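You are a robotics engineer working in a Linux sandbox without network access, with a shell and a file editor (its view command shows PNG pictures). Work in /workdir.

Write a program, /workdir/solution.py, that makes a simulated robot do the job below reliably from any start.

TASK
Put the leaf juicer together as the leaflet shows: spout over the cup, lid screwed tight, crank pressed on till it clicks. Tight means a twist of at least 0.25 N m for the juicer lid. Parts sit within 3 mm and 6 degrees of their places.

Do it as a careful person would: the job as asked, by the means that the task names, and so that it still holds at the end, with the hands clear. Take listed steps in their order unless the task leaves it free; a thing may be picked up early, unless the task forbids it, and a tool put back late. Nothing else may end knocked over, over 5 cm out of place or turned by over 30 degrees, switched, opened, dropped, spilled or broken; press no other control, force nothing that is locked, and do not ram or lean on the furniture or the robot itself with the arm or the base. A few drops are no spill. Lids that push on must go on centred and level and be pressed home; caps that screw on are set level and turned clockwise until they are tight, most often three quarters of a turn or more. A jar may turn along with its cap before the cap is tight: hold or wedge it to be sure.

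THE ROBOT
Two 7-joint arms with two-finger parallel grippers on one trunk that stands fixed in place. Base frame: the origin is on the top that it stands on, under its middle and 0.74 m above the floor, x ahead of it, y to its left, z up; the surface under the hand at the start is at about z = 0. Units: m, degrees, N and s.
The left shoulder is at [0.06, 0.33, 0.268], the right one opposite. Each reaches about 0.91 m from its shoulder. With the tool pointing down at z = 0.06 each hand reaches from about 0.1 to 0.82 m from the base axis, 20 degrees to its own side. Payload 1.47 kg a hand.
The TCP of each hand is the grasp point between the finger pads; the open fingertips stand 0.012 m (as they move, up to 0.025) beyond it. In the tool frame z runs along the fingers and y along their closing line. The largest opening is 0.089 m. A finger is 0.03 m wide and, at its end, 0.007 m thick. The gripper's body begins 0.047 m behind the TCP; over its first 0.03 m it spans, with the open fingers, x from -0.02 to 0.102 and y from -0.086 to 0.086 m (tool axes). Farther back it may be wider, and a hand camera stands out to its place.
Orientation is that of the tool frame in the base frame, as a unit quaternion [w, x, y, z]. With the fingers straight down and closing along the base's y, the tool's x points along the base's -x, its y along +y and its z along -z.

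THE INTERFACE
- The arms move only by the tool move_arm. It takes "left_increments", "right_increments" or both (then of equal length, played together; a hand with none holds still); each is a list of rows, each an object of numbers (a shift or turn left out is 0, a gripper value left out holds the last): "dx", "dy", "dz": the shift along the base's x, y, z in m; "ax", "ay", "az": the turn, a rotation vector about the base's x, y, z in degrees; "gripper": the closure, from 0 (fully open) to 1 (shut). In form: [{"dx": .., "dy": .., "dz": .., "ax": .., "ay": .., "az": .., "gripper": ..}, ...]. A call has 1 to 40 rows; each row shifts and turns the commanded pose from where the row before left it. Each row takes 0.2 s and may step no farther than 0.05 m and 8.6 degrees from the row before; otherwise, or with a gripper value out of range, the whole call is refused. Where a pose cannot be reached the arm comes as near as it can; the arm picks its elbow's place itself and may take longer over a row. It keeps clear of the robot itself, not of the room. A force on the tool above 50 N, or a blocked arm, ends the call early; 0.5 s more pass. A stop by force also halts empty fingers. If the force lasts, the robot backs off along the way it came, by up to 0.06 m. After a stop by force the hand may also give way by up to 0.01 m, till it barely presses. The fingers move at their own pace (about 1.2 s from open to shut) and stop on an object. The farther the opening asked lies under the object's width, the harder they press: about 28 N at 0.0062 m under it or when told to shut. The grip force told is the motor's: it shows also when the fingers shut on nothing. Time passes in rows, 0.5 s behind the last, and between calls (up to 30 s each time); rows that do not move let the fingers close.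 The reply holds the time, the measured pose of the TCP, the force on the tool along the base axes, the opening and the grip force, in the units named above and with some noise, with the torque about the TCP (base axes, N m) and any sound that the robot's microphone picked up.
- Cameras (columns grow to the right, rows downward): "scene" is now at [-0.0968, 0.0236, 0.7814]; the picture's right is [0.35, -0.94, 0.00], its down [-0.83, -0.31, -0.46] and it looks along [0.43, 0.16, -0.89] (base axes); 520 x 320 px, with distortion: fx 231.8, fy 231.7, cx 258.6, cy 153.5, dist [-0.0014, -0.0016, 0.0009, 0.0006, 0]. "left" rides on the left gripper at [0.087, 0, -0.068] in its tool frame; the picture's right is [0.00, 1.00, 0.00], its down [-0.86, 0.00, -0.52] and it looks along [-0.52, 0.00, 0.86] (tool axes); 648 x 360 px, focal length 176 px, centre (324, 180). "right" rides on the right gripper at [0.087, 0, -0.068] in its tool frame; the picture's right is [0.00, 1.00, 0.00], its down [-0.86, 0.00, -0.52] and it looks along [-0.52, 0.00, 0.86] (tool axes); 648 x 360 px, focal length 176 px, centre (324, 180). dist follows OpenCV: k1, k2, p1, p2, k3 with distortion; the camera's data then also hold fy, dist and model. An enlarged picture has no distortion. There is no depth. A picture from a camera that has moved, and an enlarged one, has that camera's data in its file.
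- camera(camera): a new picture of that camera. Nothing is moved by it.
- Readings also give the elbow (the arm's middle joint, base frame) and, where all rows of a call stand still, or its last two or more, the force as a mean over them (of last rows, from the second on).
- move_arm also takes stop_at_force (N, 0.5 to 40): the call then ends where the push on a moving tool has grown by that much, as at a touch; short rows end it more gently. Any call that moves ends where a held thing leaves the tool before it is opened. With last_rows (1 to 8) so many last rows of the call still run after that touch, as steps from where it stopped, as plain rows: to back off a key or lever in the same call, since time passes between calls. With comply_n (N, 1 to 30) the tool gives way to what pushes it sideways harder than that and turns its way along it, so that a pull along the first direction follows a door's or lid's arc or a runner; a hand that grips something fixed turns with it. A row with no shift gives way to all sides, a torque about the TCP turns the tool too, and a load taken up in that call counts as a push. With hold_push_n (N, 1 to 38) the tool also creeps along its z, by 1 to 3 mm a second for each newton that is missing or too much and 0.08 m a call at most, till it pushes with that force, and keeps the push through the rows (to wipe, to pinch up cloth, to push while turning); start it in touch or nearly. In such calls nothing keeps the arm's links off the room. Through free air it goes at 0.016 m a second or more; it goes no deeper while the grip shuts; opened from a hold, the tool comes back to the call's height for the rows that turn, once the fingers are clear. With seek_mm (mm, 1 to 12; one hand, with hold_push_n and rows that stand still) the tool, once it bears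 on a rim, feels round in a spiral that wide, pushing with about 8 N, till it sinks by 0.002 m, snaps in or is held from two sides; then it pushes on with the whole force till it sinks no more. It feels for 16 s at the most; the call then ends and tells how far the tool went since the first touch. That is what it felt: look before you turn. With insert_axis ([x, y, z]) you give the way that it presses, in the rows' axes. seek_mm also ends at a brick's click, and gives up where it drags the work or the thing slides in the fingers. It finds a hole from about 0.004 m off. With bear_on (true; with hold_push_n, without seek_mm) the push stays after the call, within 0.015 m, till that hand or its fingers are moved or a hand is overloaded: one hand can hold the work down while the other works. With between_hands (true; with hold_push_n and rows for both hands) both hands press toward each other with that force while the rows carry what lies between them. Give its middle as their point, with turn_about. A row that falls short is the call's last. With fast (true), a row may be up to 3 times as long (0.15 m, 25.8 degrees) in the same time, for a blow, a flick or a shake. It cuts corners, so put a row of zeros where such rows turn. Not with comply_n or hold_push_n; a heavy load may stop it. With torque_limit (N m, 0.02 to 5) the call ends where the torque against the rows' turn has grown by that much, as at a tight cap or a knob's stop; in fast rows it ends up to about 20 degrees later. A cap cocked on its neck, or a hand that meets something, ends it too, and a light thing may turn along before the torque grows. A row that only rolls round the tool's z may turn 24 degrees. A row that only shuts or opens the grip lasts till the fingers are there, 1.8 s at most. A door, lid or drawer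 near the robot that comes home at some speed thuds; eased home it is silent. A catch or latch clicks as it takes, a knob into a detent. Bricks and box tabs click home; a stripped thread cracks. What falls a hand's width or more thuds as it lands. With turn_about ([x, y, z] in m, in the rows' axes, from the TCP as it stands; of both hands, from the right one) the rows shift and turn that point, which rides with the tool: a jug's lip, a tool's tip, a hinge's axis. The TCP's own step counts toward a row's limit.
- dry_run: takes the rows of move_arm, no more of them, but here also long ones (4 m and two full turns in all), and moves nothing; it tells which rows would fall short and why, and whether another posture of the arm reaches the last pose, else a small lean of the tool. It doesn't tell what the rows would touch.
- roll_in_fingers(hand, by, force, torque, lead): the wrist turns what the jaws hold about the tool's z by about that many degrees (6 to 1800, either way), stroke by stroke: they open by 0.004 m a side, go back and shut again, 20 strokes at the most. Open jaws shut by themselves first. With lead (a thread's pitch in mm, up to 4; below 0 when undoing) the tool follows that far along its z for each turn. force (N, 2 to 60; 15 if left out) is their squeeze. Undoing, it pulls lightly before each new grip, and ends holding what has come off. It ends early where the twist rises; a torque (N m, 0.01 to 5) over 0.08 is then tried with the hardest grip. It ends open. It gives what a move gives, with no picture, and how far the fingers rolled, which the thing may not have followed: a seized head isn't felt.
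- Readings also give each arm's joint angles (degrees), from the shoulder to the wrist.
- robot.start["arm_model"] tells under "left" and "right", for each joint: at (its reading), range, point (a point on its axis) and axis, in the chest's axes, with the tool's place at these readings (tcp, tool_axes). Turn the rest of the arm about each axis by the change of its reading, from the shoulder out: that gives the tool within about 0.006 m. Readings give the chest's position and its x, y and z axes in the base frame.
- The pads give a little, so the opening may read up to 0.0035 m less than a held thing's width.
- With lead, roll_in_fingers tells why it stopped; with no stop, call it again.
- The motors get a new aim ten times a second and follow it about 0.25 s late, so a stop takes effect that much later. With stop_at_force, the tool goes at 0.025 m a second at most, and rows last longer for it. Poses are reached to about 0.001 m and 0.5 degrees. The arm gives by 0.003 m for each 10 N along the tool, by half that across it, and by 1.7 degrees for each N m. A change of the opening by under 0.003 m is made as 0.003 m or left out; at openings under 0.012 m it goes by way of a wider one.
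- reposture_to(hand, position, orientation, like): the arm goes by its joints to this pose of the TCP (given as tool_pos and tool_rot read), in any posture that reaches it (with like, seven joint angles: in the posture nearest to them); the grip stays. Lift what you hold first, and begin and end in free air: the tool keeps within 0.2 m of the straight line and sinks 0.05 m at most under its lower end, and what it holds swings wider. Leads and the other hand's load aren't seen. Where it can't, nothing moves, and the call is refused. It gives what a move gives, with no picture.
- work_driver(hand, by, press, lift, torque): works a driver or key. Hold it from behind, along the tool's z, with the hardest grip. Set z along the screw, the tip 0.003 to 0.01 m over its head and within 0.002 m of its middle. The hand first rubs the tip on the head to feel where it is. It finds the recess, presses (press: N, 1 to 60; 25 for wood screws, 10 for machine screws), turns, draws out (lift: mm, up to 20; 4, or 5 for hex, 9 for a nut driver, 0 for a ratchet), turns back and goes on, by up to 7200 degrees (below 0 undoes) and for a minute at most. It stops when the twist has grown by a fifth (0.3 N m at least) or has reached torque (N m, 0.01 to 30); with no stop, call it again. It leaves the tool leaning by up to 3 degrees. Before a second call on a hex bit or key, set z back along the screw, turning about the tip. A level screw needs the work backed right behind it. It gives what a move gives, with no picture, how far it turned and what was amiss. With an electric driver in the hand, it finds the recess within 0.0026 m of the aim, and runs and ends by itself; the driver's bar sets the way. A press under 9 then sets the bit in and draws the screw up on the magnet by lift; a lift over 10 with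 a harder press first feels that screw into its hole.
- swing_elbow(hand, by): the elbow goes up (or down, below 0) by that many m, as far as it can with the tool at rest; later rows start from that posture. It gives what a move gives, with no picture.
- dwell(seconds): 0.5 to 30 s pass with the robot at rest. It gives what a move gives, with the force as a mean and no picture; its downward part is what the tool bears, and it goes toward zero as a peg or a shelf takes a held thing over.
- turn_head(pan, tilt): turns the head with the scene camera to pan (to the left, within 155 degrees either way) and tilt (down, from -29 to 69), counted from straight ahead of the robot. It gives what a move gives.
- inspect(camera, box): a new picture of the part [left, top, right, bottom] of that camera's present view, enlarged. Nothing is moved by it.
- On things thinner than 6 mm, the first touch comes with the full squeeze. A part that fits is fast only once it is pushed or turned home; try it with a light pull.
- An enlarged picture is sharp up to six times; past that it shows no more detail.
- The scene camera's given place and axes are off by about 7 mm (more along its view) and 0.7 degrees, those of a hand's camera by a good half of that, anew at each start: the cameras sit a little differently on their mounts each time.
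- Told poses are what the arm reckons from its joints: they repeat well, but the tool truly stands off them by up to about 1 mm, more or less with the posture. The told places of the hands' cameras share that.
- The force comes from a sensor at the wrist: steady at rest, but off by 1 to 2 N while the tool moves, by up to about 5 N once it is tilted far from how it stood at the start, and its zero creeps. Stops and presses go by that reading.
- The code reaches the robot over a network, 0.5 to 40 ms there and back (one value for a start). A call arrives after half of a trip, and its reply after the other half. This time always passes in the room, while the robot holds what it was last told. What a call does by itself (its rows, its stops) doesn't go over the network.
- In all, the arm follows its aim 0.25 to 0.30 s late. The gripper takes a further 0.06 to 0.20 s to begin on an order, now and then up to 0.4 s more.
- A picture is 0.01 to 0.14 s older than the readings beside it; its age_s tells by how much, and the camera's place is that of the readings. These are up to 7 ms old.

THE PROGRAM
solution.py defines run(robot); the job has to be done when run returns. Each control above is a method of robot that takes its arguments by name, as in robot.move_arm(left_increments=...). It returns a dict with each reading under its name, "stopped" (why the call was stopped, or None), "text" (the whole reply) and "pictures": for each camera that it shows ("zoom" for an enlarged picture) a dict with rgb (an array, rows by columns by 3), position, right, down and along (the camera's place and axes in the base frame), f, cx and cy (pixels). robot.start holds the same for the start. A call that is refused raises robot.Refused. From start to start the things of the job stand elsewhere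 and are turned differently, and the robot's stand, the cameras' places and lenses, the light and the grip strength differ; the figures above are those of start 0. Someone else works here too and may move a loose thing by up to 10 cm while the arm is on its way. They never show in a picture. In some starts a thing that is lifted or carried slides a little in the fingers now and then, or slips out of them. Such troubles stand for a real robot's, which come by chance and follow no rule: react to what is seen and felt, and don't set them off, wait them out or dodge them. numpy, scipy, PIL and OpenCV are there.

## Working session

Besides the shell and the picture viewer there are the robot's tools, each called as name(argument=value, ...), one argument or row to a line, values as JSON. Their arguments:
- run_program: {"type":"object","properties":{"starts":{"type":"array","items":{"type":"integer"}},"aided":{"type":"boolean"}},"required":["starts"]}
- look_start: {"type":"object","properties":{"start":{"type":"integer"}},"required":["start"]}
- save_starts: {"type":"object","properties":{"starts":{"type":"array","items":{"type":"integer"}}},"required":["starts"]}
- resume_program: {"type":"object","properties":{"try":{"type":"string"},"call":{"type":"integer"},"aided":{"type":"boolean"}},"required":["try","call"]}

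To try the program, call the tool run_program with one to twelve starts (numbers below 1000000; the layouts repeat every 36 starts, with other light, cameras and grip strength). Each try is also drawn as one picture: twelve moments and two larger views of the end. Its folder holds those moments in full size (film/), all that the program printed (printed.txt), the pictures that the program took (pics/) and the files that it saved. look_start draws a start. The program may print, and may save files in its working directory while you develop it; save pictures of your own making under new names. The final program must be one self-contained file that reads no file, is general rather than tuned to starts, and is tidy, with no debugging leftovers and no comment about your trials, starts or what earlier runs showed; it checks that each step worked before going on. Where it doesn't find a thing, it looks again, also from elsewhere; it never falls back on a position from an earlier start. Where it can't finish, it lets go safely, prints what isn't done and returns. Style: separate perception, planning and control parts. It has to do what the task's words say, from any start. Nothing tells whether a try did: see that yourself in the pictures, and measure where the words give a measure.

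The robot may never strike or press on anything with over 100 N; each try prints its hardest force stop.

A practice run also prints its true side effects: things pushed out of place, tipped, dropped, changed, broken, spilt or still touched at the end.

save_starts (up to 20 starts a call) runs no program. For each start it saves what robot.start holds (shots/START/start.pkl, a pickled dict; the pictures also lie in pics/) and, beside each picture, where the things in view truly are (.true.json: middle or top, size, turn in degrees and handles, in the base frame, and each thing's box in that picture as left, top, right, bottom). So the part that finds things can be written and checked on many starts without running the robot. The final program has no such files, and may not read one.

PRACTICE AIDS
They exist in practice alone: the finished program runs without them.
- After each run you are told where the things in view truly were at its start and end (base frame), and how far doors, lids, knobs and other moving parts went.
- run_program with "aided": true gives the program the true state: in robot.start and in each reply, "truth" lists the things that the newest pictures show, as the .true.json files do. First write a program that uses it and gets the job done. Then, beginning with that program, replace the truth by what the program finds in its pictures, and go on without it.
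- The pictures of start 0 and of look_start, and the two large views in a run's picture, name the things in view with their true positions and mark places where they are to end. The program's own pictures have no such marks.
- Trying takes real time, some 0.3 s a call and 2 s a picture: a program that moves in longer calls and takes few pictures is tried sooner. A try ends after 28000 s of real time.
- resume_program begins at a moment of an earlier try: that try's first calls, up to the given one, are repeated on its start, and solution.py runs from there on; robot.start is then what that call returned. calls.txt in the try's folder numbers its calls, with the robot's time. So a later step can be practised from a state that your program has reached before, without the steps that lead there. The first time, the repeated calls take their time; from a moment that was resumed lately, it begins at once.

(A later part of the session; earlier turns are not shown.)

```bash
cd /workdir; cat src/50_routes.py
```

```text
# ======================================================================================
# Planning: ways through the air
# ======================================================================================

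LOW_THINGS = 0.11      # no loose part stands higher
TALL_THINGS = 0.28     # nor does the leaflet
MARGIN = 0.025         # kept from everything on the way
BERTH = 0.03           # and from the other arm on top of that if possible, as the robot itself wants more
CARRY_LEG = 0.07       # a part is carried in legs no longer than this, so that it isn't flung if it slips
SCATTER = np.radians([12, 12, 12, 15, 8, 8, 40])   # of the postures that are tried near a route's ends
MOST_LEAN = np.radians(65)   # of the upper arm backward; beyond it the robot picks postures of its own
MOST_BRIDGES = 4


class NoWay(Trouble):
    """An arm can't get to where it is wanted."""


def high_postures(arm, radii, bearings, rolls):
    """Postures with the hand high up and pointing down, at bearings from the shoulder that count outward."""
    radius, bearing, roll = grid(radii, bearings, rolls).T
    tools = flat_pose(*arm.shoulder[:2], 0.36, bearing * arm.outward) @ flat_pose(radius, 0, 0, 180 + roll) @ TOOL_DOWN
    postures, solved = arm.postures(tools, 0)
    return postures[solved & (arm.slack(postures) > 4)]


class Airspace:
    """Finds postures and routes that keep an arm, its hand and its load clear of everything."""

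    def __init__(self, world):
        self.world = world
        self.dice = np.random.default_rng(0)
        self.perches = {side: high_postures(arm, [0.21, 0.3, 0.44, 0.58], range(-130, 171, 20), [-135, -65, 0, 65, 135])
                        for side, arm in world.arms.items()}
        self.parkings = {side: high_postures(arm, [0.3, 0.55], range(-10, 171, 20), [0])
                         for side, arm in world.arms.items()}

    def balls(self, side, postures, opening=None):
        """Balls that wrap the arm, its hand and its load in each posture: centres, radii and link numbers."""
        arm = self.world.arms[side]
        if side in self.world.loads and opening is None:
            part, grasp = self.world.loads[side]
            centres, radii = hand_balls(self.world.openings[side])
            centres, radii = np.vstack([centres, apply(grasp, part.shape.middle)]), np.r_[radii, part.shape.radius]
        else:
            centres, radii = hand_balls(opening or WIDEST)
        return arm.balls(postures, centres), np.r_[arm.ball_radii, radii], np.r_[arm.ball_links, np.full(len(radii), 8)]

    def tall_things(self):
        tall = [(thing.shape, frame) for thing, frame in self.world.places.items()
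                if apply(frame, thing.shape.skin)[:, 2].max() > LOW_THINGS]
        return tall + [(WALLS, self.world.table)]

    def rooms(self, centres, radii, links, solids):
        """For each posture, the room left to each solid, to the robot's stands and to the arm itself."""
        outer, wrist, upper = links >= 4, links >= 6, links <= 3
        rooms = [(shape.gap(frame, centres) - radii).min(1) for shape, frame in solids]
        rooms.append((room_at(centres[:, outer], self.world.keep_outs()) - radii[outer]).min(1))
        folded = gaps_between(centres[:, wrist], centres[:, upper], radii[upper])
        rooms.append((folded - radii[wrist, None]).min((1, 2)))
        return np.transpose(rooms)

    def flight_rooms(self, centres, radii, links, solids):
        """As `rooms`, and the height over what may stand on the table as well."""
        floor = np.where((links >= 4) & (leaflet not in self.world.places), TALL_THINGS, LOW_THINGS)
        return np.c_[self.rooms(centres, radii, links, solids), (centres[..., 2] - radii - floor).min(1)]

    def wrapped(self, side, postures, berth=0):
        """An arm in all of these postures at once, as a placed shape, with a berth from the elbow on."""
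        centres, radii, links = self.balls(side, postures)
        return Shape(Balls(centres.reshape(-1, 3), np.tile(radii + berth * (links >= 3), len(postures)))), np.eye(4)

    def free_perches(self, side, solids):
        perches = self.perches[side]
        return perches[self.flight_rooms(*self.balls(side, perches), solids).min(1) > 1.5 * MARGIN]

    def routes(self, side, stops, later=()):
        """A route that takes the other arm out of the way, if need be, and this arm's route to the first stop."""
        for berth in (BERTH, 0):
            for retreat, beside in self.retreats(side, stops, later, berth):
                with contextlib.suppress(NoWay):
                    return retreat, self.route(side, stops[0], beside, berth)
        raise NoWay(f"the {side} arm has no free way")

    def retreats(self, side, stops, later, berth):
        """A few unlike routes that take the other arm out of the way, each with the posture in which it ends.

        It has to be clear of all the stops, and had best be clear of the way to the later ones too.
        """
        present = self.world.postures[side]
        aside = Roadmap(self, other(side), present, berth)
        legs = itertools.pairwise([present, *stops, *later])
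        way = np.vstack([np.linspace(a, b, int(effort(b - a) / 0.3) + 2) for a, b in legs])
        centres, radii, _ = self.balls(other(side), aside.nodes)
        needed, wanted = (np.array([(shape.gap(frame, balls) - radii).min() for balls in centres])
                          for shape, frame in (self.wrapped(side, np.array(stops)), self.wrapped(side, way)))
        drawbacks = 80 * np.maximum(0, 0.06 - needed) + 25 * np.maximum(0, 0.06 - wanted)
        drawbacks[needed <= 0.012] = np.inf
        drawbacks += 5 * aside.arm.past_mast(aside.nodes) + 2 * (centres[:, -1, 0] < -0.15)
        drawbacks[1:aside.first_perch] += 1
        for _ in range(3):
            path = aside.path(drawbacks)
            if path is None:
                return
            yield aside.legs(path), aside.nodes[path[-1]]
            drawbacks[length(aside.nodes[:len(drawbacks), :4] - aside.nodes[path[-1], :4]) < 0.5] = np.inf

    def route(self, side, goal, beside, berth=0):
        """An arm's route to a posture while the other arm stands in the posture `beside`."""
        roadmap = Roadmap(self, side, beside, berth, goal)
        path = roadmap.path([np.inf, 0])
        if path is None:
            raise NoWay(f"the {side} arm has no free way")
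        return roadmap.legs(path)

    def route_home(self, side):
        """A route that takes an arm back to its own side, as far as that is possible."""
        roadmap = Roadmap(self, side, self.world.postures[other(side)], 0)
        home = high_postures(roadmap.arm, [0.4], [30], [0])
        return roadmap.legs(roadmap.path(5 * effort((roadmap.nodes - home) * (np.arange(7) < 6))) or [])

    def room_beside(self, side, centres, radii):
        """For the balls of an arm in some postures, the most room that the other arm can leave them."""
        near = (length(centres - self.world.arms[other(side)].shoulder) < 0.35).any(1)
        room = np.full(len(centres), 0.2)
        if near.any():
            postures = np.vstack([self.world.postures[other(side)], self.parkings[other(side)]])
            parked, sizes, links = self.balls(other(side), postures, WIDEST)
            free = np.r_[True, self.flight_rooms(parked[1:], sizes, links, self.tall_things()).min(1) > MARGIN]
            gaps = (gaps_between(centres[near], balls[links < 5], sizes[links < 5]) for balls in parked[free])
            room[near] = np.max([(gap - radii[:, None]).min((1, 2)) for gap in gaps], axis=0)
        return room

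    def lookouts(self, points):
        """For postures of either arm: the side, the posture, and how well its camera sees each point."""
        screens = self.world.things() + self.world.stands()
        found = []
        for side, arm in self.world.arms.items():
            perches = self.free_perches(side, self.tall_things())
            perches = perches[~arm.past_mast(perches)]
            for posture, camera in zip(perches, arm.tools(perches) @ CAMERA_MOUNT):
                x, y, z = apply(inverse(camera), points).T
                ranges = np.linalg.norm(points - camera[:3, 3], axis=1)
                seen = (abs(x) < 1.3 * z) & (y > -0.85 * z) & (y < 0.1 * z) & (ranges < 0.65)
                if seen.any():
                    seen[seen] = np.isinf(range_to(screens, camera[:3, 3], unit(points[seen] - camera[:3, 3])))
                    found.append((side, posture, seen * (1.2 - ranges)))
        return found


class Roadmap:
    """Postures of an arm, the present one and any goal first, joined by straight lines of the joints.

    The other arm stands in the posture `beside`. A line is checked only when a path is to use it.
    """

    def __init__(self, airspace, side, beside, berth, *goal):
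        self.airspace, self.side, self.arm = airspace, side, airspace.world.arms[side]
        self.solids = airspace.tall_things() + [airspace.wrapped(other(side), beside[None], berth)]
        ends = np.array([airspace.world.postures[side], *goal])
        self.end_balls = airspace.balls(side, ends)
        self.end_rooms = airspace.flight_rooms(*self.end_balls, self.solids)
        self.nodes, self.costs = ends, 0.5 + effort(ends - ends[:, None])
        self.passable = functools.cache(self.check_line)
        raised, solved = self.arm.solve(shift(z=0.12) @ self.arm.tools(ends), ends)
        self.add(np.vstack([raised[solved], self.scattered(np.repeat(ends, 60, 0))]))
        self.first_perch = len(self.nodes)
        self.add(airspace.free_perches(side, self.solids))

    def scattered(self, postures):
        return postures + self.airspace.dice.normal(size=postures.shape) * SCATTER

    def add(self, postures):
        """Enters those of these postures that keep the margin. Each is joined to the ends and to its neighbours."""
        known, ends = len(self.nodes), len(self.end_rooms)
        fit = (self.arm.slack(postures) > 4) & (postures[:, 1] > -MOST_LEAN) & self.clear(postures)
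        self.nodes = np.vstack([self.nodes, postures[fit]])
        costs = 0.5 + effort(self.nodes - self.nodes[:, None])
        between = costs[ends:, ends:]
        between[between > 1.5] = np.inf
        costs[:known, :known] = self.costs
        self.costs = costs

    def bridge(self, wanted):
        """Adds postures round the narrowest gaps between the start's part of the map and that of the wanted nodes."""
        near, far = (self.nodes[np.isfinite(dijkstra(self.costs, indices=ends, min_only=True))]
                     for ends in ([0], wanted))
        gaps = effort(near[:, None] - far)
        first, second = np.unravel_index(np.argsort(gaps, axis=None)[:30].repeat(10), gaps.shape)
        line = near[first] + self.airspace.dice.random((len(first), 1)) * (far[second] - near[first])
        self.add((line + self.scattered(line)) / 2)

    def clear(self, postures):
        """Whether each posture keeps the margin, which is smaller near an end that has less room itself."""
        balls = self.airspace.balls(self.side, postures)
        away = length(balls[0][:, None] - self.end_balls[0]).mean(2)
        needed = np.minimum(MARGIN, (self.end_rooms + 0.1 * away[..., None]).min(1) - 4 * MM)
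        return (self.airspace.flight_rooms(*balls, self.solids) >= needed).all(1)

    def check_line(self, first, second):
        return self.clear(joint_line(self.nodes[first], self.nodes[second])).all()

    def path(self, drawbacks):
        """The nodes on the way to the best of the first nodes, by the way's cost and that node's drawback."""
        wanted, bridges = np.flatnonzero(np.isfinite(drawbacks)), 0
        for _ in range(2000 if len(wanted) else 0):
            totals, before = dijkstra(self.costs, indices=0, return_predecessors=True)
            totals = totals[:len(drawbacks)] + drawbacks
            if np.isinf(totals).all():
                if bridges == MOST_BRIDGES:
                    break
                if bridges:
                    self.bridge(wanted)
                else:
                    self.add(self.scattered(np.repeat(self.airspace.world.tracks[self.side], 20, 0)))
                bridges += 1
                continue
            path = [np.argmin(totals)]
            while path[0] != 0:
                path.insert(0, before[path[0]])
            blocked = [(a, b) for a, b in itertools.pairwise(path) if not self.passable(a, b)]
            if not blocked:
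                return path
            for a, b in blocked:
                self.costs[a, b] = self.costs[b, a] = np.inf
        return None

    def legs(self, path):
        """The postures to go through along a path, with its needless corners cut."""
        if len(path) < 2:
            return []
        reach = max(index for index in range(1, len(path)) if self.passable(path[0], path[index]))
        longest = CARRY_LEG if self.side in self.airspace.world.loads else np.inf
        return short_legs(self.arm, self.nodes[path[0]], self.nodes[path[reach]], longest) + self.legs(path[reach:])


def other(side):
    return SIDES[1 - SIDES.index(side)]


def effort(turns):
    """How much of a move these joint turns are; the last joint counts least."""
    return length(turns * (1, 1, 1, 1, 0.6, 0.6, 0.35))


def joint_line(start, end):
    return np.linspace(start, end, int(effort(end - start) / 0.06) + 2)


def short_legs(arm, start, end, longest):
    """Cuts a line of the joints into legs in which the tool neither swings wide nor sags."""
    path, halfway = arm.tools(np.linspace(start, end, 9))[:, :3, 3], (start + end) / 2
    wide = length(path - np.linspace(path[0], path[-1], 9)).max()
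    if wide < 0.13 and path[:, 2].min() > path[[0, -1], 2].min() - 0.025 and length(path - path[0]).max() < longest:
        return [end]
    return short_legs(arm, start, halfway, longest) + short_legs(arm, halfway, end, longest)
```

```bash
cd /workdir; cat src/60_control.py
```

```text
# ======================================================================================
# Control: moving the arms and the fingers
# ======================================================================================

class Lost(Trouble):
    """A part has left the fingers or its place, through no fault of the plan."""

    weight = 0.5


class Link:
    """The robot's controls. Each reply keeps the world up to date."""

    def __init__(self, robot, world):
        self.robot, self.world = robot, world
        self.settled = True

    def __call__(self, control, **arguments):
        try:
            reply = getattr(self.robot, control)(**arguments)
        except self.robot.Refused as refusal:
            raise Trouble(f"{control} was refused: {refusal}") from refusal
        if "left_tool_pos" in reply:
            self.world.read(reply)
            self.settled = control == "dwell"
        return reply

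    def settle(self):
        if not self.settled:
            self("dwell", seconds=0.5)


class Motion:
    def __init__(self, link, world, airspace):
        self.link, self.world, self.airspace = link, world, airspace
        self.asked = dict.fromkeys(SIDES, WIDEST)

    def fingers(self, side, opening):
        opening = float(np.clip(opening, 0, WIDEST))
        if opening != self.asked[side] or abs(opening - self.world.openings[side]) > 2 * MM:
            self.asked[side] = opening
            self.link("move_arm", **{f"{side}_increments": [{"gripper": 1 - opening / WIDEST}]})

    def grasp(self, side, grip):
        """Shuts the fingers hard. Tells whether they stopped on something as wide as this grip."""
        self.fingers(side, (grip.width - 10) * MM)
        return -4.5 < self.world.openings[side] / MM - grip.width < 3

    def check_loads(self):
        for side, (part, _) in self.world.loads.items():
            if self.world.openings[side] < self.asked[side] + 2.5 * MM:
                self.world.lose(self.world.unload(side))
                raise Lost(f"the {part.name} slipped out of the fingers")

    def rows(self, side, rows, **options):
        """Plays rows of twists. Tells whether something stopped them, and gives the last reply's text."""
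        names = ("dx", "dy", "dz", "ax", "ay", "az")
        rows = [dict(zip(names, map(float, np.r_[row[:3], np.degrees(row[3:])]))) for row in rows]
        for first in range(0, len(rows), 40):
            reply = self.link("move_arm", **{f"{side}_increments": rows[first:first + 40]}, **options)
            self.check_loads()
            if reply["stopped"]:
                break
        return bool(reply["stopped"]), reply["text"]

    def glide(self, side, target, step=0.03, **options):
        """Takes the tool straight toward a pose. Tells whether something stopped it."""
        return self.rows(side, rows_between(self.world.tools[side], target, step), **options)[0]

    def reach(self, side, target, step=0.03):
        """Takes the tool straight to a pose through free air."""
        if self.glide(side, target, step) or distance(self.world.tools[side], target) > 5 * MM:
            raise Trouble(f"the {side} hand didn't get where it should")

    def lower(self, side, target, gentle=0.006, force=4):
        """Takes the tool to a pose below, slowly over the last stretch. Tells whether it touched something."""
        start = self.world.tools[side]
        if start[2, 3] - target[2, 3] > gentle + MM:
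            near = shift(z=gentle) @ target
            rows = rows_between(start, near, 0.005) + rows_between(near, target, 0.0015)
        else:
            rows = rows_between(start, target, 0.0015)
        return self.rows(side, rows, stop_at_force=force)[0]

    def ease(self, side, way):
        """Shifts the tool by a vector, gently at first."""
        start = self.world.tools[side]
        eased = pose(unit(way) * min(length(way), 0.016)) @ start
        self.rows(side, rows_between(start, eased, 0.008) + rows_between(eased, pose(way) @ start, 0.025))

    def rise(self, side, height):
        """Takes the tool straight up to this height."""
        way = height - self.world.tools[side][2, 3]
        if way > MM:
            self.ease(side, way * Z_AXIS)

    def back_off(self, side, site):
        """Takes the tool out along a site's straight way, if it is on that way."""
        outward, left = unit((site.entry - site.tool)[:3, 3]), (site.entry - self.world.tools[side])[:3, 3]
        if left @ outward > MM and length(np.cross(left, outward)) < 0.06:
            self.ease(side, left @ outward * outward)

    def press(self, side, force, rows=10, **options):
        """Pushes along the fingers with this force for a while. Gives the reply's text."""
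        return self.rows(side, np.zeros((rows, 6)), hold_push_n=force, **options)[1]

    def feel_for_hole(self, side):
        self.press(side, 8, seek_mm=3, insert_axis=[0, 0, -1])

    def travel(self, side, stops, later=()):
        """Takes an arm through the air to the first of some postures, and the other one out of the way of all."""
        try:
            retreat, advance = self.airspace.routes(side, stops, later)
        except NoWay:
            self.follow(side, self.airspace.route_home(side))
            retreat, advance = self.airspace.routes(side, stops, later)
        self.follow(other(side), retreat)
        self.follow(side, advance)

    def follow(self, side, route):
        arm = self.world.arms[side]
        for posture in route:
            tool = arm.tools(posture[None])[0]
            try:
                stopped = self.link("reposture_to", hand=side, position=tool[:3, 3].tolist(),
                                    orientation=np.roll(Rotation.from_matrix(tool[:3, :3]).as_quat(), 1).tolist(),
                                    like=np.degrees(posture).tolist())["stopped"]
            except Trouble:
                path = arm.tools(joint_line(self.world.postures[side], posture))
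                stopped, _ = self.rows(side, [row for a, b in zip(path, path[1:]) for row in rows_between(a, b, 0.04)])
            if effort(posture - self.world.tracks[side][-1]) > 0.3:
                self.world.tracks[side].append(posture)
            self.check_loads()
            if stopped or distance(self.world.tools[side], tool) > 0.02:
                raise Trouble(f"the {side} arm was stopped on its way")


def rows_between(start, end, step):
    """Equal twists, along and about the base's axes, that lead from one pose to another."""
    twist = np.r_[end[:3, 3] - start[:3, 3], twist_of(end @ inverse(start))[3:]]
    count = int(max(np.linalg.norm(twist[:3]) / step, np.degrees(np.linalg.norm(twist[3:])) / 7)) + 1
    return [twist / count] * count
```

```bash
cd /workdir; cat src/70_job.py
```

```text
# ======================================================================================
# The job
# ======================================================================================

STANDOFF = 0.005       # gap at which a part is lined up over what it goes into
LID_TORQUE = 0.4       # N m
MOST_LID_TURN = 1500
LID_TIGHT_Z = 0.136
CRANK_HOME_Z = 0.19
MOST_MOVES = 6         # with one part at a go
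MOST_LOOKS = 3         # at a part from above before a hand goes down to it
PATIENCE = 12


class Askew(Trouble):
    """A part is in the fingers, but it isn't known how."""


class Job:
    def __init__(self, robot):
        self.world = World(robot.start)
        self.link = Link(robot, self.world)
        self.eyes = Eyes(self.link, self.world, robot.start)
        self.airspace = Airspace(self.world)
        self.planner = Planner(self.world, self.airspace)
        self.motion = Motion(self.link, self.world, self.airspace)
        self.gauged = set()     # the hands that have had a close look at the base
        self.move = None        # the move that is under way

    # ---- getting to know the place ----

    def calibrate(self):
        for side in SIDES:
            sights = []
            for opening in (WIDEST, 0.027, 0.06):
                self.motion.fingers(side, opening)
                sights.append(self.eyes.see_fingers(side))
                if len(sights) > 1 and self.eyes.calibrate(side, sights):
                    break
            else:
                raise Trouble(f"the {side} camera doesn't make out its fingers")
            self.motion.fingers(side, WIDEST)

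    def find_furniture(self):
        """Finds the table and the leaflet, which the arms have to keep clear of."""
        world, eyes = self.world, self.eyes
        views = []
        for pan in (0, -115, 115):
            self.link("turn_head", pan=pan, tilt=62)
            views.append(eyes.look("scene"))
        if None in views:
            raise Trouble("the table wasn't found")
        world.table = find_table(views)
        bearing = np.degrees(np.arctan2(world.table[1, 3], world.table[0, 3] + 0.15))
        self.link("turn_head", pan=float(np.clip(bearing, -60, 60)), tilt=62)
        views += eyes.look_with_all().values()
        eyes.find_leaflet(views)
        back = apply(world.table, grid(np.arange(-0.5, 0.51, 0.05), [0.15, 0.2, 0.25], [0.1]))
        for _, view in self.tour(back, np.ones(len(back)), lambda: leaflet in world.places):
            views.append(view)
            eyes.find_leaflet(views)
        if leaflet not in world.places:
            raise Trouble("the leaflet wasn't found")

    def find_juicer(self):
        """Finds the base and as many of the parts as can be seen."""
        views = self.eyes.look_with_all()
        for camera, view in views.items():
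            self.eyes.examine(camera, view)
        self.seek([base, *PARTS], seen=views.values(), rounds=5)
        self.seek([base])
        if base not in self.world.places:
            raise Trouble("the base wasn't found")

    def seek(self, things, seen=(), around=None, rounds=8):
        """Looks over the table from more and more places until these things are found."""
        world = self.world
        if all(thing in world.places for thing in things):
            return
        points = world.table_points(0.04, 0.04, 0.025)
        points = points[room_at(points, world.things() + world.stands()) > 0.015]
        interest = np.ones(len(points))
        if around is not None:
            interest += 20 * (np.linalg.norm(points[:, :2] - around[:2], axis=1) < 0.15)
        for view in seen:
            interest *= np.where(self.covered_by(view, points), 0.2, 1)
        for side, view in self.tour(points, interest, lambda: all(thing in world.places for thing in things), rounds):
            self.eyes.examine(side, view)

    def tour(self, points, interest, enough, rounds=8):
        """Views of the hands' cameras, each from where most is to be seen that is still of interest."""
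        lookouts = None
        for _ in range(rounds):
            if enough():
                return
            lookouts = lookouts or self.airspace.lookouts(points)
            merits = [sight @ interest / (8 + effort(posture - self.world.postures[side]))
                      for side, posture, sight in lookouts]
            side, posture, sight = lookouts.pop(int(np.argmax(merits)))
            try:
                self.motion.fingers(side, WIDEST)
                self.motion.travel(side, [posture])
            except Trouble:
                interest *= np.where(sight, 0.8, 1)
                continue
            view = self.eyes.look(side)
            if view:
                interest *= np.where(self.covered_by(view, points), 0.15, np.where(sight, 0.6, 1))
                yield side, view

    def covered_by(self, view, points):
        rest_of_view = view.behind(self.world.things())
        corners = points + 0.02 * np.r_[np.eye(3), -np.eye(3)][:, None]
        return rest_of_view.sees(view.project(corners)).all(0) & (view.pixel_size(points) < 4.5 * MM)

    # ---- taking a part up and setting it down ----

    def approach(self, wanted):
        """Brings a hand over a part or over what is in its way, going after it if it has been moved. Gives the move."""
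        world, looks = self.world, 0
        for _ in range(10):
            move = self.move = self.planner.next_move(wanted)
            part, side, pick = move.part, move.first.side, move.first.pick
            self.motion.fingers(side, move.first.grip.coming * MM)
            try:
                self.motion.travel(side, pick.postures, move.first.drop.postures)
            except NoWay:
                self.planner.spoilt.append((side, pick.tool))
                continue
            if looks < MOST_LOOKS and not self.planner.in_line(world.places[part]):
                before, looks = dict(world.places), looks + 1
                self.eyes.recheck(side, part)
                if part not in world.places or wanted not in world.places:
                    raise Lost(f"the {(wanted if part in world.places else part).name} isn't where it was")
                if world.changed_near(part, before):
                    continue
            if part is not cup or move.grip is SHUT_FINGERS or not self.turns_out_upended(move.first):
                return move
        raise Trouble(f"no hand came to rest over the {wanted.name}")

    def turns_out_upended(self, move):
        """Feels whether the clear cup's top is open, if that is in doubt. Tells whether its pose was wrong."""
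        world, motion, side, place = self.world, self.motion, move.side, self.world.places[cup]
        if len(world.ways[cup]) == 1 or abs(place[2, 2]) < 0.9:
            return False
        rim = pose(world.middle(cup) + CUP.middle, move.pick.tool[:3, :3]) @ shift(z=-fingertip(0))
        rise = max(world.tools[side][2, 3], rim[2, 3] + LOW_THINGS)
        motion.fingers(side, 0)
        motion.reach(side, shift(z=rise - rim[2, 3]) @ rim)
        motion.reach(side, shift(z=0.03) @ rim)
        shut = motion.lower(side, shift(z=-6 * MM) @ rim, gentle=0.02, force=3)
        motion.rise(side, rise)
        world.ways[cup] = [cup.rest_poses[-1 if shut else 0]]
        if shut == (place[2, 2] < 0):
            return False
        world.places[cup] = place @ pose(2 * CUP.middle) @ turn(X_AXIS, 180)
        return True

    def go_round(self, move):
        """Lowers the open fingers to where they can shut on a part, with a close look on the way."""
        world, motion, part, side, grip = self.world, self.motion, move.part, move.side, move.grip
        motion.fingers(side, grip.coming * MM)
        tool = move.pick.tool
        lowest = apply(tool, gripper(round(grip.coming)).skin)[:, 2].min()
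        clear = apply(world.places[part], part.shape.skin)[:, 2].max() + 0.012 - lowest
        motion.reach(side, move.pick.entry)
        motion.reach(side, shift(z=max(clear, LOW_THINGS + 0.01 - lowest)) @ tool)
        if motion.lower(side, shift(z=clear) @ tool, gentle=0):
            raise Trouble(f"the hand met something over the {part.name}")
        if part not in world.fitted:
            self.see_under_hand(move)
        tool = world.places[part] @ move.hold
        motion.reach(side, shift(z=clear) @ tool)
        motion.lower(side, tool)
        if distance(world.tools[side], tool) > 3 * MM:
            raise Trouble(f"the fingers didn't get round the {part.name}")

    def see_under_hand(self, move):
        world, part = self.world, move.part
        view = self.eyes.close_up(move.side, apply(world.places[part], part.shape.skin), 0.012)
        flat = part.rests_at(world.places[part])
        fit = self.eyes.locate(view, part, *(((2, 2, 0.7), (0.3, 0.3, 2)) if flat else ((4, 4, 5), (3, 3, 3))))
        if fit.agreement < (0.33 if part.shape.clear else 0.4):
            world.lose(part)
            raise Lost(f"the {part.name} isn't under the hand")
        if part is bowl and move.seats and spout_fit(view, fit.frame).agreement < 0.55:
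            raise Trouble("the spout isn't where it seemed to be")
        world.places[part] = laid_like(fit.frame, world.places[part]) if flat else fit.frame

    def push(self, move):
        """Slides a part gently aside, after which it has to be found anew."""
        motion, side = self.motion, move.side
        motion.reach(side, move.pick.entry)
        if motion.lower(side, move.pick.tool, gentle=0.012):
            raise Trouble(f"the fingers didn't get behind the {move.part.name}")
        self.world.lose(move.part)
        self.planner.spoilt.append((side, move.pick.tool))
        motion.glide(side, move.drop.tool, 0.004, stop_at_force=6)
        motion.back_off(side, move.drop)

    def pick(self, move):
        self.go_round(move)
        if not self.motion.grasp(move.side, move.grip):
            self.world.lose(move.part)
            raise Trouble(f"the fingers didn't close on the {move.part.name}")
        self.world.trails.pop(move.part, None)
        self.note_load(move, self.world.places.pop(move.part))
        way_out = self.planner.way_out(move.side)
        if way_out.any():
            self.motion.rise(move.side, self.world.tools[move.side][2, 3] + 3 * MM)
            self.motion.glide(move.side, pose(way_out) @ self.world.tools[move.side], 0.004, stop_at_force=6)
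        self.motion.rise(move.side, move.pick.entry[2, 3])
        self.see_load(move.side)

    def note_load(self, move, place):
        """Enters that the fingers have shut on a part at this pose, which centres it between them."""
        grasp = inverse(self.world.tools[move.side]) @ place
        self.world.loads[move.side] = (move.part, shift(y=inverse(move.hold)[1, 3] - grasp[1, 3]) @ grasp)

    def take_over(self, move):
        """Passes a part from one hand to the other in the air."""
        world, motion, side, giver = self.world, self.motion, move.side, move.giver.side
        motion.travel(giver, move.giver.drop.postures[::-1])
        self.see_load(giver)
        motion.fingers(side, WIDEST)
        motion.follow(side, self.airspace.route(side, move.pick.postures[0], world.postures[giver]))
        tool = world.load_pose(giver) @ move.hold
        motion.reach(side, tool @ shift(z=-0.07))
        if motion.glide(side, tool, 0.005, stop_at_force=5) or not motion.grasp(side, move.grip):
            raise Trouble(f"the {side} hand didn't get hold of the {move.part.name}")
        self.note_load(move, world.load_pose(giver))
        del world.loads[giver]
        motion.fingers(giver, WIDEST)
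        motion.back_off(giver, move.giver.drop)
        self.see_load(side)

    def see_load(self, side, *more_points):
        """Measures the part in the fingers, in a view that holds some more points too. Gives the view."""
        part = self.world.loads[side][0]
        points = np.vstack([apply(self.world.load_pose(side), part.shape.skin), *more_points])
        view = self.eyes.close_up(side, points, 0.008)
        self.motion.check_loads()
        if not self.eyes.locate_load(side, view):
            raise Askew(f"the {part.name} doesn't sit in the fingers as it should")
        return view

    def tool_for(self, side, place):
        """The tool pose that brings the part in the fingers to this pose."""
        return place @ inverse(self.world.loads[side][1])

    def release(self, move):
        self.world.unload(move.side)
        self.motion.fingers(move.side, move.grip.leaving * MM)

    def set_down(self, move):
        """Puts a part down on the table; by feel alone if it has swung round in the fingers."""
        world, side, part = self.world, move.side, move.part
        try:
            self.see_load(side)
            doubt = 0
        except Askew:
            doubt = part.shape.radius
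        tool = self.tool_for(side, move.target)
        self.motion.reach(side, shift(z=LOW_THINGS + 0.01) @ tool)
        self.motion.lower(side, shift(z=-3 * MM - doubt) @ tool, gentle=0.008 + 2 * doubt)
        if world.tools[side][2, 3] - tool[2, 3] > 5 * MM + doubt:
            raise Trouble(f"something is in the way of the {part.name}")
        self.release(move)
        world.places[part] = move.target
        if doubt:
            self.motion.fingers(side, WIDEST)
            world.lose(part)
        elif part is not cup or len(world.ways[cup]) == 1:
            world.ways[part] = [shift(z=move.target[2, 3]) @ pose(rotation=move.target[:3, :3])]
        self.motion.back_off(side, move.drop)

    # ---- fitting a part ----

    def gauge_base(self, side):
        """Measures the base with this hand's camera, once; what is already on it goes along."""
        world = self.world
        if side not in self.gauged:
            before = world.places[base]
            view = self.eyes.close_up(side, apply(before, BASE.skin), 0.025)
            fit = self.eyes.locate(view, base, (2, 2, 0.7) if self.gauged else (8, 8, 0.7), (0.2, 0.2, 2))
            if fit.agreement < 0.3:
                raise Trouble("the base isn't seen where it should be")
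            change = laid_like(fit.frame, before) @ inverse(before)
            for thing in (base, *world.fitted):
                world.places[thing] = change @ world.places[thing]
            self.gauged.add(side)

    def over(self, side, part, guide, z):
        """The tool pose that holds a part level at this height, in line with a guide."""
        world = self.world
        centre = world.places[guide] @ inverse(guide.seat_pose) @ part.seat_pose
        yaw = yaw_of(world.places[base] if part.keyed else world.load_pose(side))
        return self.tool_for(side, flat_pose(*centre[:2, 3], z, yaw))

    def see_guide(self, side, guide):
        """Measures a guide and the part over it in the same picture. Tells whether the guide was seen."""
        world = self.world
        rim = apply(world.places[guide], guide.shape.skin)
        view = self.see_load(side, rim[length(rim - world.load_pose(side)[:3, 3]) < 0.06])
        fit = self.eyes.locate(view, guide, (1.2, 1.2, 0.5), (0.2, 0.2, 1))
        if fit.agreement > 0.25:
            world.places[guide] = laid_like(fit.frame, world.places[guide])
        return fit.agreement > 0.25

    def line_up(self, side, part, guide, z):
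        """Brings a part in line with a guide, looking from a step aside if the part hides it."""
        world = self.world
        self.motion.lower(side, self.over(side, part, guide, z), gentle=0)
        for _ in range(3):
            before = world.tools[side]
            if not self.see_guide(side, guide) and guide is part.guides[0][0]:
                self.motion.glide(side, before @ shift(y=0.022), 0.008, stop_at_force=6)
                if not self.see_guide(side, guide):
                    raise Trouble(f"the {guide.name} isn't seen where it should be")
            target = self.over(side, part, guide, z)
            self.motion.glide(side, target, 0.002, stop_at_force=6)
            if np.linalg.norm((target - before)[:2, 3]) < 1.2 * MM and angle_between(before, target) < 1.5:
                return

    def slide_in(self, side, part, guide, entry, bottom, last):
        """Lowers a part past the height at which it meets a guide, down to another."""
        enough = entry - max(1.8 * MM, 0.3 * (entry - bottom)) if last else bottom + MM
        for attempt in range(3):
            self.line_up(side, part, guide, entry + STANDOFF)
            touched = self.motion.lower(side, self.over(side, part, guide, bottom - 4 * MM * last), gentle=0.01 * last)
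            if touched and self.world.load_pose(side)[2, 3] > enough and attempt:
                self.motion.feel_for_hole(side)
                self.motion.lower(side, shift(z=bottom - 4 * MM * last - self.world.load_pose(side)[2, 3])
                                  @ self.world.tools[side], gentle=0.01)
            if self.world.load_pose(side)[2, 3] <= enough:
                return
            self.motion.rise(side, self.over(side, part, guide, entry + STANDOFF)[2, 3])
        raise Trouble(f"the {part.name} doesn't go onto the {guide.name}")

    def fit_in(self, move):
        world, side, part = self.world, move.side, move.part
        self.gauge_base(side)
        self.see_load(side)
        guide, entry = part.guides[0]
        self.motion.reach(side, self.over(side, part, guide, world.load_pose(side)[2, 3]))
        bottoms = [entry * MM + STANDOFF for _, entry in part.guides[1:]] + [part.seat[1] * MM]
        for (guide, entry), bottom in zip(part.guides, bottoms):
            self.slide_in(side, part, guide, entry * MM, bottom, bottom == bottoms[-1])
        if part is lid:
            self.motion.press(side, 5)
        self.release(move)
        self.motion.back_off(side, move.drop)

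    def inspect(self, side, part, z):
        """Checks in a picture that a part sits in its place, at this height."""
        world, guide = self.world, part.guides[0][0]
        centre = world.places[guide] @ inverse(guide.seat_pose) @ part.seat_pose
        seat = world.places[part] = flat_pose(*centre[:2, 3], z, yaw_of(world.places[part]))
        self.motion.fingers(side, WIDEST)
        view = self.eyes.close_up(side, apply(seat, part.shape.skin), 0.02)
        fit = self.eyes.locate(view, part, (1.2, 1.2, 0.5), (0.5, 0.5, 2))
        loose = self.eyes.locate(view, part, (2, 2, 3), (4, 4, 2))
        if max(fit.agreement, loose.agreement) < 0.25:
            if part not in world.fitted:
                world.lose(part)
            raise Trouble(f"the {part.name} isn't seen in its place")
        if loose.agreement > 1.3 * fit.agreement and (distance(loose.frame, seat) > 4 * MM or tilt_of(loose.frame) > 5):
            world.places[part] = loose.frame
            raise Trouble(f"the {part.name} doesn't sit right")
        world.places[part] = laid_like(fit.frame, seat)

    # ---- the steps ----

    def add(self, part):
        """Gets one part into the juicer."""
        world = self.world
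        for _ in range(MOST_MOVES):
            if part not in world.places and self.fell_into_place(part):
                break
            self.seek([part], around=world.trails.get(part))
            if part not in world.places:
                world.lose(part)
                raise Trouble(f"the {part.name} wasn't found")
            move = self.approach(part)
            if move.grip is SHUT_FINGERS:
                self.push(move)
                continue
            self.pick(move.first)
            if move.giver:
                self.take_over(move)
            self.motion.travel(move.side, move.drop.postures)
            if move.seats:
                self.fit_in(move)
                break
            self.set_down(move)
        else:
            raise OutOfReach(f"the {part.name} doesn't come within easy reach")
        self.inspect(self.move.side, part, part.seat[1] * MM)
        world.fitted.append(part)

    def fell_into_place(self, part):
        """Looks whether a part that got away over the juicer has landed in its seat."""
        world = self.world
        if part not in world.trails or length((world.trails[part] - world.seat(part)[:3, 3])[:2]) > 0.04:
            return False
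        with contextlib.suppress(Trouble):
            side = self.come_to(part, part.grips).side
            self.motion.fingers(side, WIDEST)
            if self.eyes.sees_seated(side, part):
                world.places[part] = world.seat(part)
        return part in world.places

    def come_to(self, part, grips):
        """Brings a hand over a part in the juicer. Gives the move by which it can get at it."""
        move = self.move = self.planner.handling(part, grips)
        self.motion.travel(move.side, move.pick.postures)
        self.gauge_base(move.side)
        return move

    def screw_tight(self, part):
        """Turns the lid clockwise, stroke by stroke, until the twist rises."""
        world, motion = self.world, self.motion
        move = self.come_to(part, part.grips)
        self.go_round(move)
        side = move.side
        start, end = self.planner.free_roll(side, 120)
        poised = world.tools[side] @ turn(Z_AXIS, start)
        if end - start < 20:
            raise Trouble("the hand has no room to turn the lid")
        for _ in range(int(MOST_LID_TURN / (end - start))):
            poised[2, 3] = world.tools[side][2, 3]
            motion.fingers(side, (move.grip.width + 11) * MM)
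            motion.reach(side, poised)
            text = self.link("roll_in_fingers", hand=side, by=float(end - start), force=25, torque=LID_TORQUE,
                             lead=4)["text"]
            rolled = float(re.search(r"fingers rolled: (\S+)", text)[1])
            sunk = poised[2, 3] - world.tools[side][2, 3]
            world.places[part] = shift(z=-sunk) @ world.places[part] @ turn(Z_AXIS, -rolled)
            if "torque asked" in text:
                break
        else:
            raise Trouble("the lid doesn't get tight")
        motion.fingers(side, (move.grip.width + 14) * MM)
        motion.back_off(side, move.pick)
        self.inspect(side, part, LID_TIGHT_Z)

    def press_home(self, part):
        """Presses on the crank's hub with shut fingers, harder each time, until it clicks."""
        move = self.come_to(part, [HUB_PRESS])
        side, tool = move.side, self.world.places[part] @ move.hold
        self.motion.fingers(side, 0)
        self.motion.reach(side, shift(z=0.04) @ tool)
        self.motion.lower(side, shift(z=-8 * MM) @ tool, gentle=0.01)
        clicked = any("snap" in self.motion.press(side, force, rows=15) for force in (26, 32, 38))
        self.motion.back_off(side, move.pick)
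        if not clicked:
            raise Trouble("the crank didn't click")
        self.inspect(side, part, CRANK_HOME_Z)

    # ---- what to do when a step goes wrong ----

    def persist(self, step, part):
        """Does a step, trying again after trouble."""
        failures = 0
        while True:
            try:
                self.recover()
                step(part)
                self.move = None
                return
            except Trouble as trouble:
                print(f"Trouble: {trouble}.")
                self.learn_from(trouble, part)
                failures += trouble.weight
                if failures >= PATIENCE:
                    raise

    def learn_from(self, trouble, part):
        """Has a part looked for anew if it seems out of reach, and else shuns the pose that failed."""
        world, move = self.world, self.move
        if isinstance(trouble, OutOfReach) and part not in world.fitted:
            world.lose(part)
        elif move and not isinstance(trouble, Lost):
            failed, site = (move, move.drop) if world.loads else (move.first, move.first.pick)
            self.planner.spoilt.append((failed.side, site.tool))

    def recover(self):
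        """Leaves the hands of a failed move empty and high up."""
        world, motion = self.world, self.motion
        steps = {step.side: step for step in (self.move, self.move.first)} if self.move else {}
        for side, step in sorted(steps.items(), key=lambda pair: pair[0] in world.loads):
            if side not in world.loads:
                motion.fingers(side, max(world.openings[side], step.grip.width * MM) + 0.012)
            for site in filter(None, (step.pick, step.drop)):
                motion.back_off(side, site)
            if side in world.loads:
                self.move = self.planner.way_down(dataclasses.replace(step, giver=None))
                motion.travel(side, self.move.drop.postures)
                self.set_down(self.move)
        self.move = None

    def let_go(self):
        """Puts down whatever is still held, where it is if there is no better way."""
        try:
            self.recover()
        except Trouble:
            for side in list(self.world.loads):
                start = self.world.tools[side]
                self.motion.lower(side, shift(z=-start[2, 3]) @ start)
                self.world.unload(side)
                self.motion.fingers(side, WIDEST)
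                self.motion.rise(side, start[2, 3])

    def stand_clear(self):
        """Takes both hands away from the juicer."""
        world = self.world
        for side in SIDES:
            if base in world.places and distance(world.tools[side], world.places[base] @ shift(z=0.2)) < 0.2:
                self.motion.rise(side, 0.36)


def run(robot):
    job = Job(robot)
    steps = [("put in", job.add, part) for part in PARTS]
    steps.insert(PARTS.index(lid) + 1, ("screw tight", job.screw_tight, lid))
    steps.append(("press home", job.press_home, crank))
    try:
        job.calibrate()
        job.find_furniture()
        job.find_juicer()
        while steps:
            job.persist(*steps[0][1:])
            del steps[0]
        print("The juicer is put together.")
    except Exception as trouble:   # whatever it is, the hands still have to let go
        print(f"Giving up: {trouble}. Not done:", ", ".join(f"{what} the {part.name}" for what, _, part in steps) + ".")
    with contextlib.suppress(Trouble):
        job.let_go()
        job.stand_clear()
```

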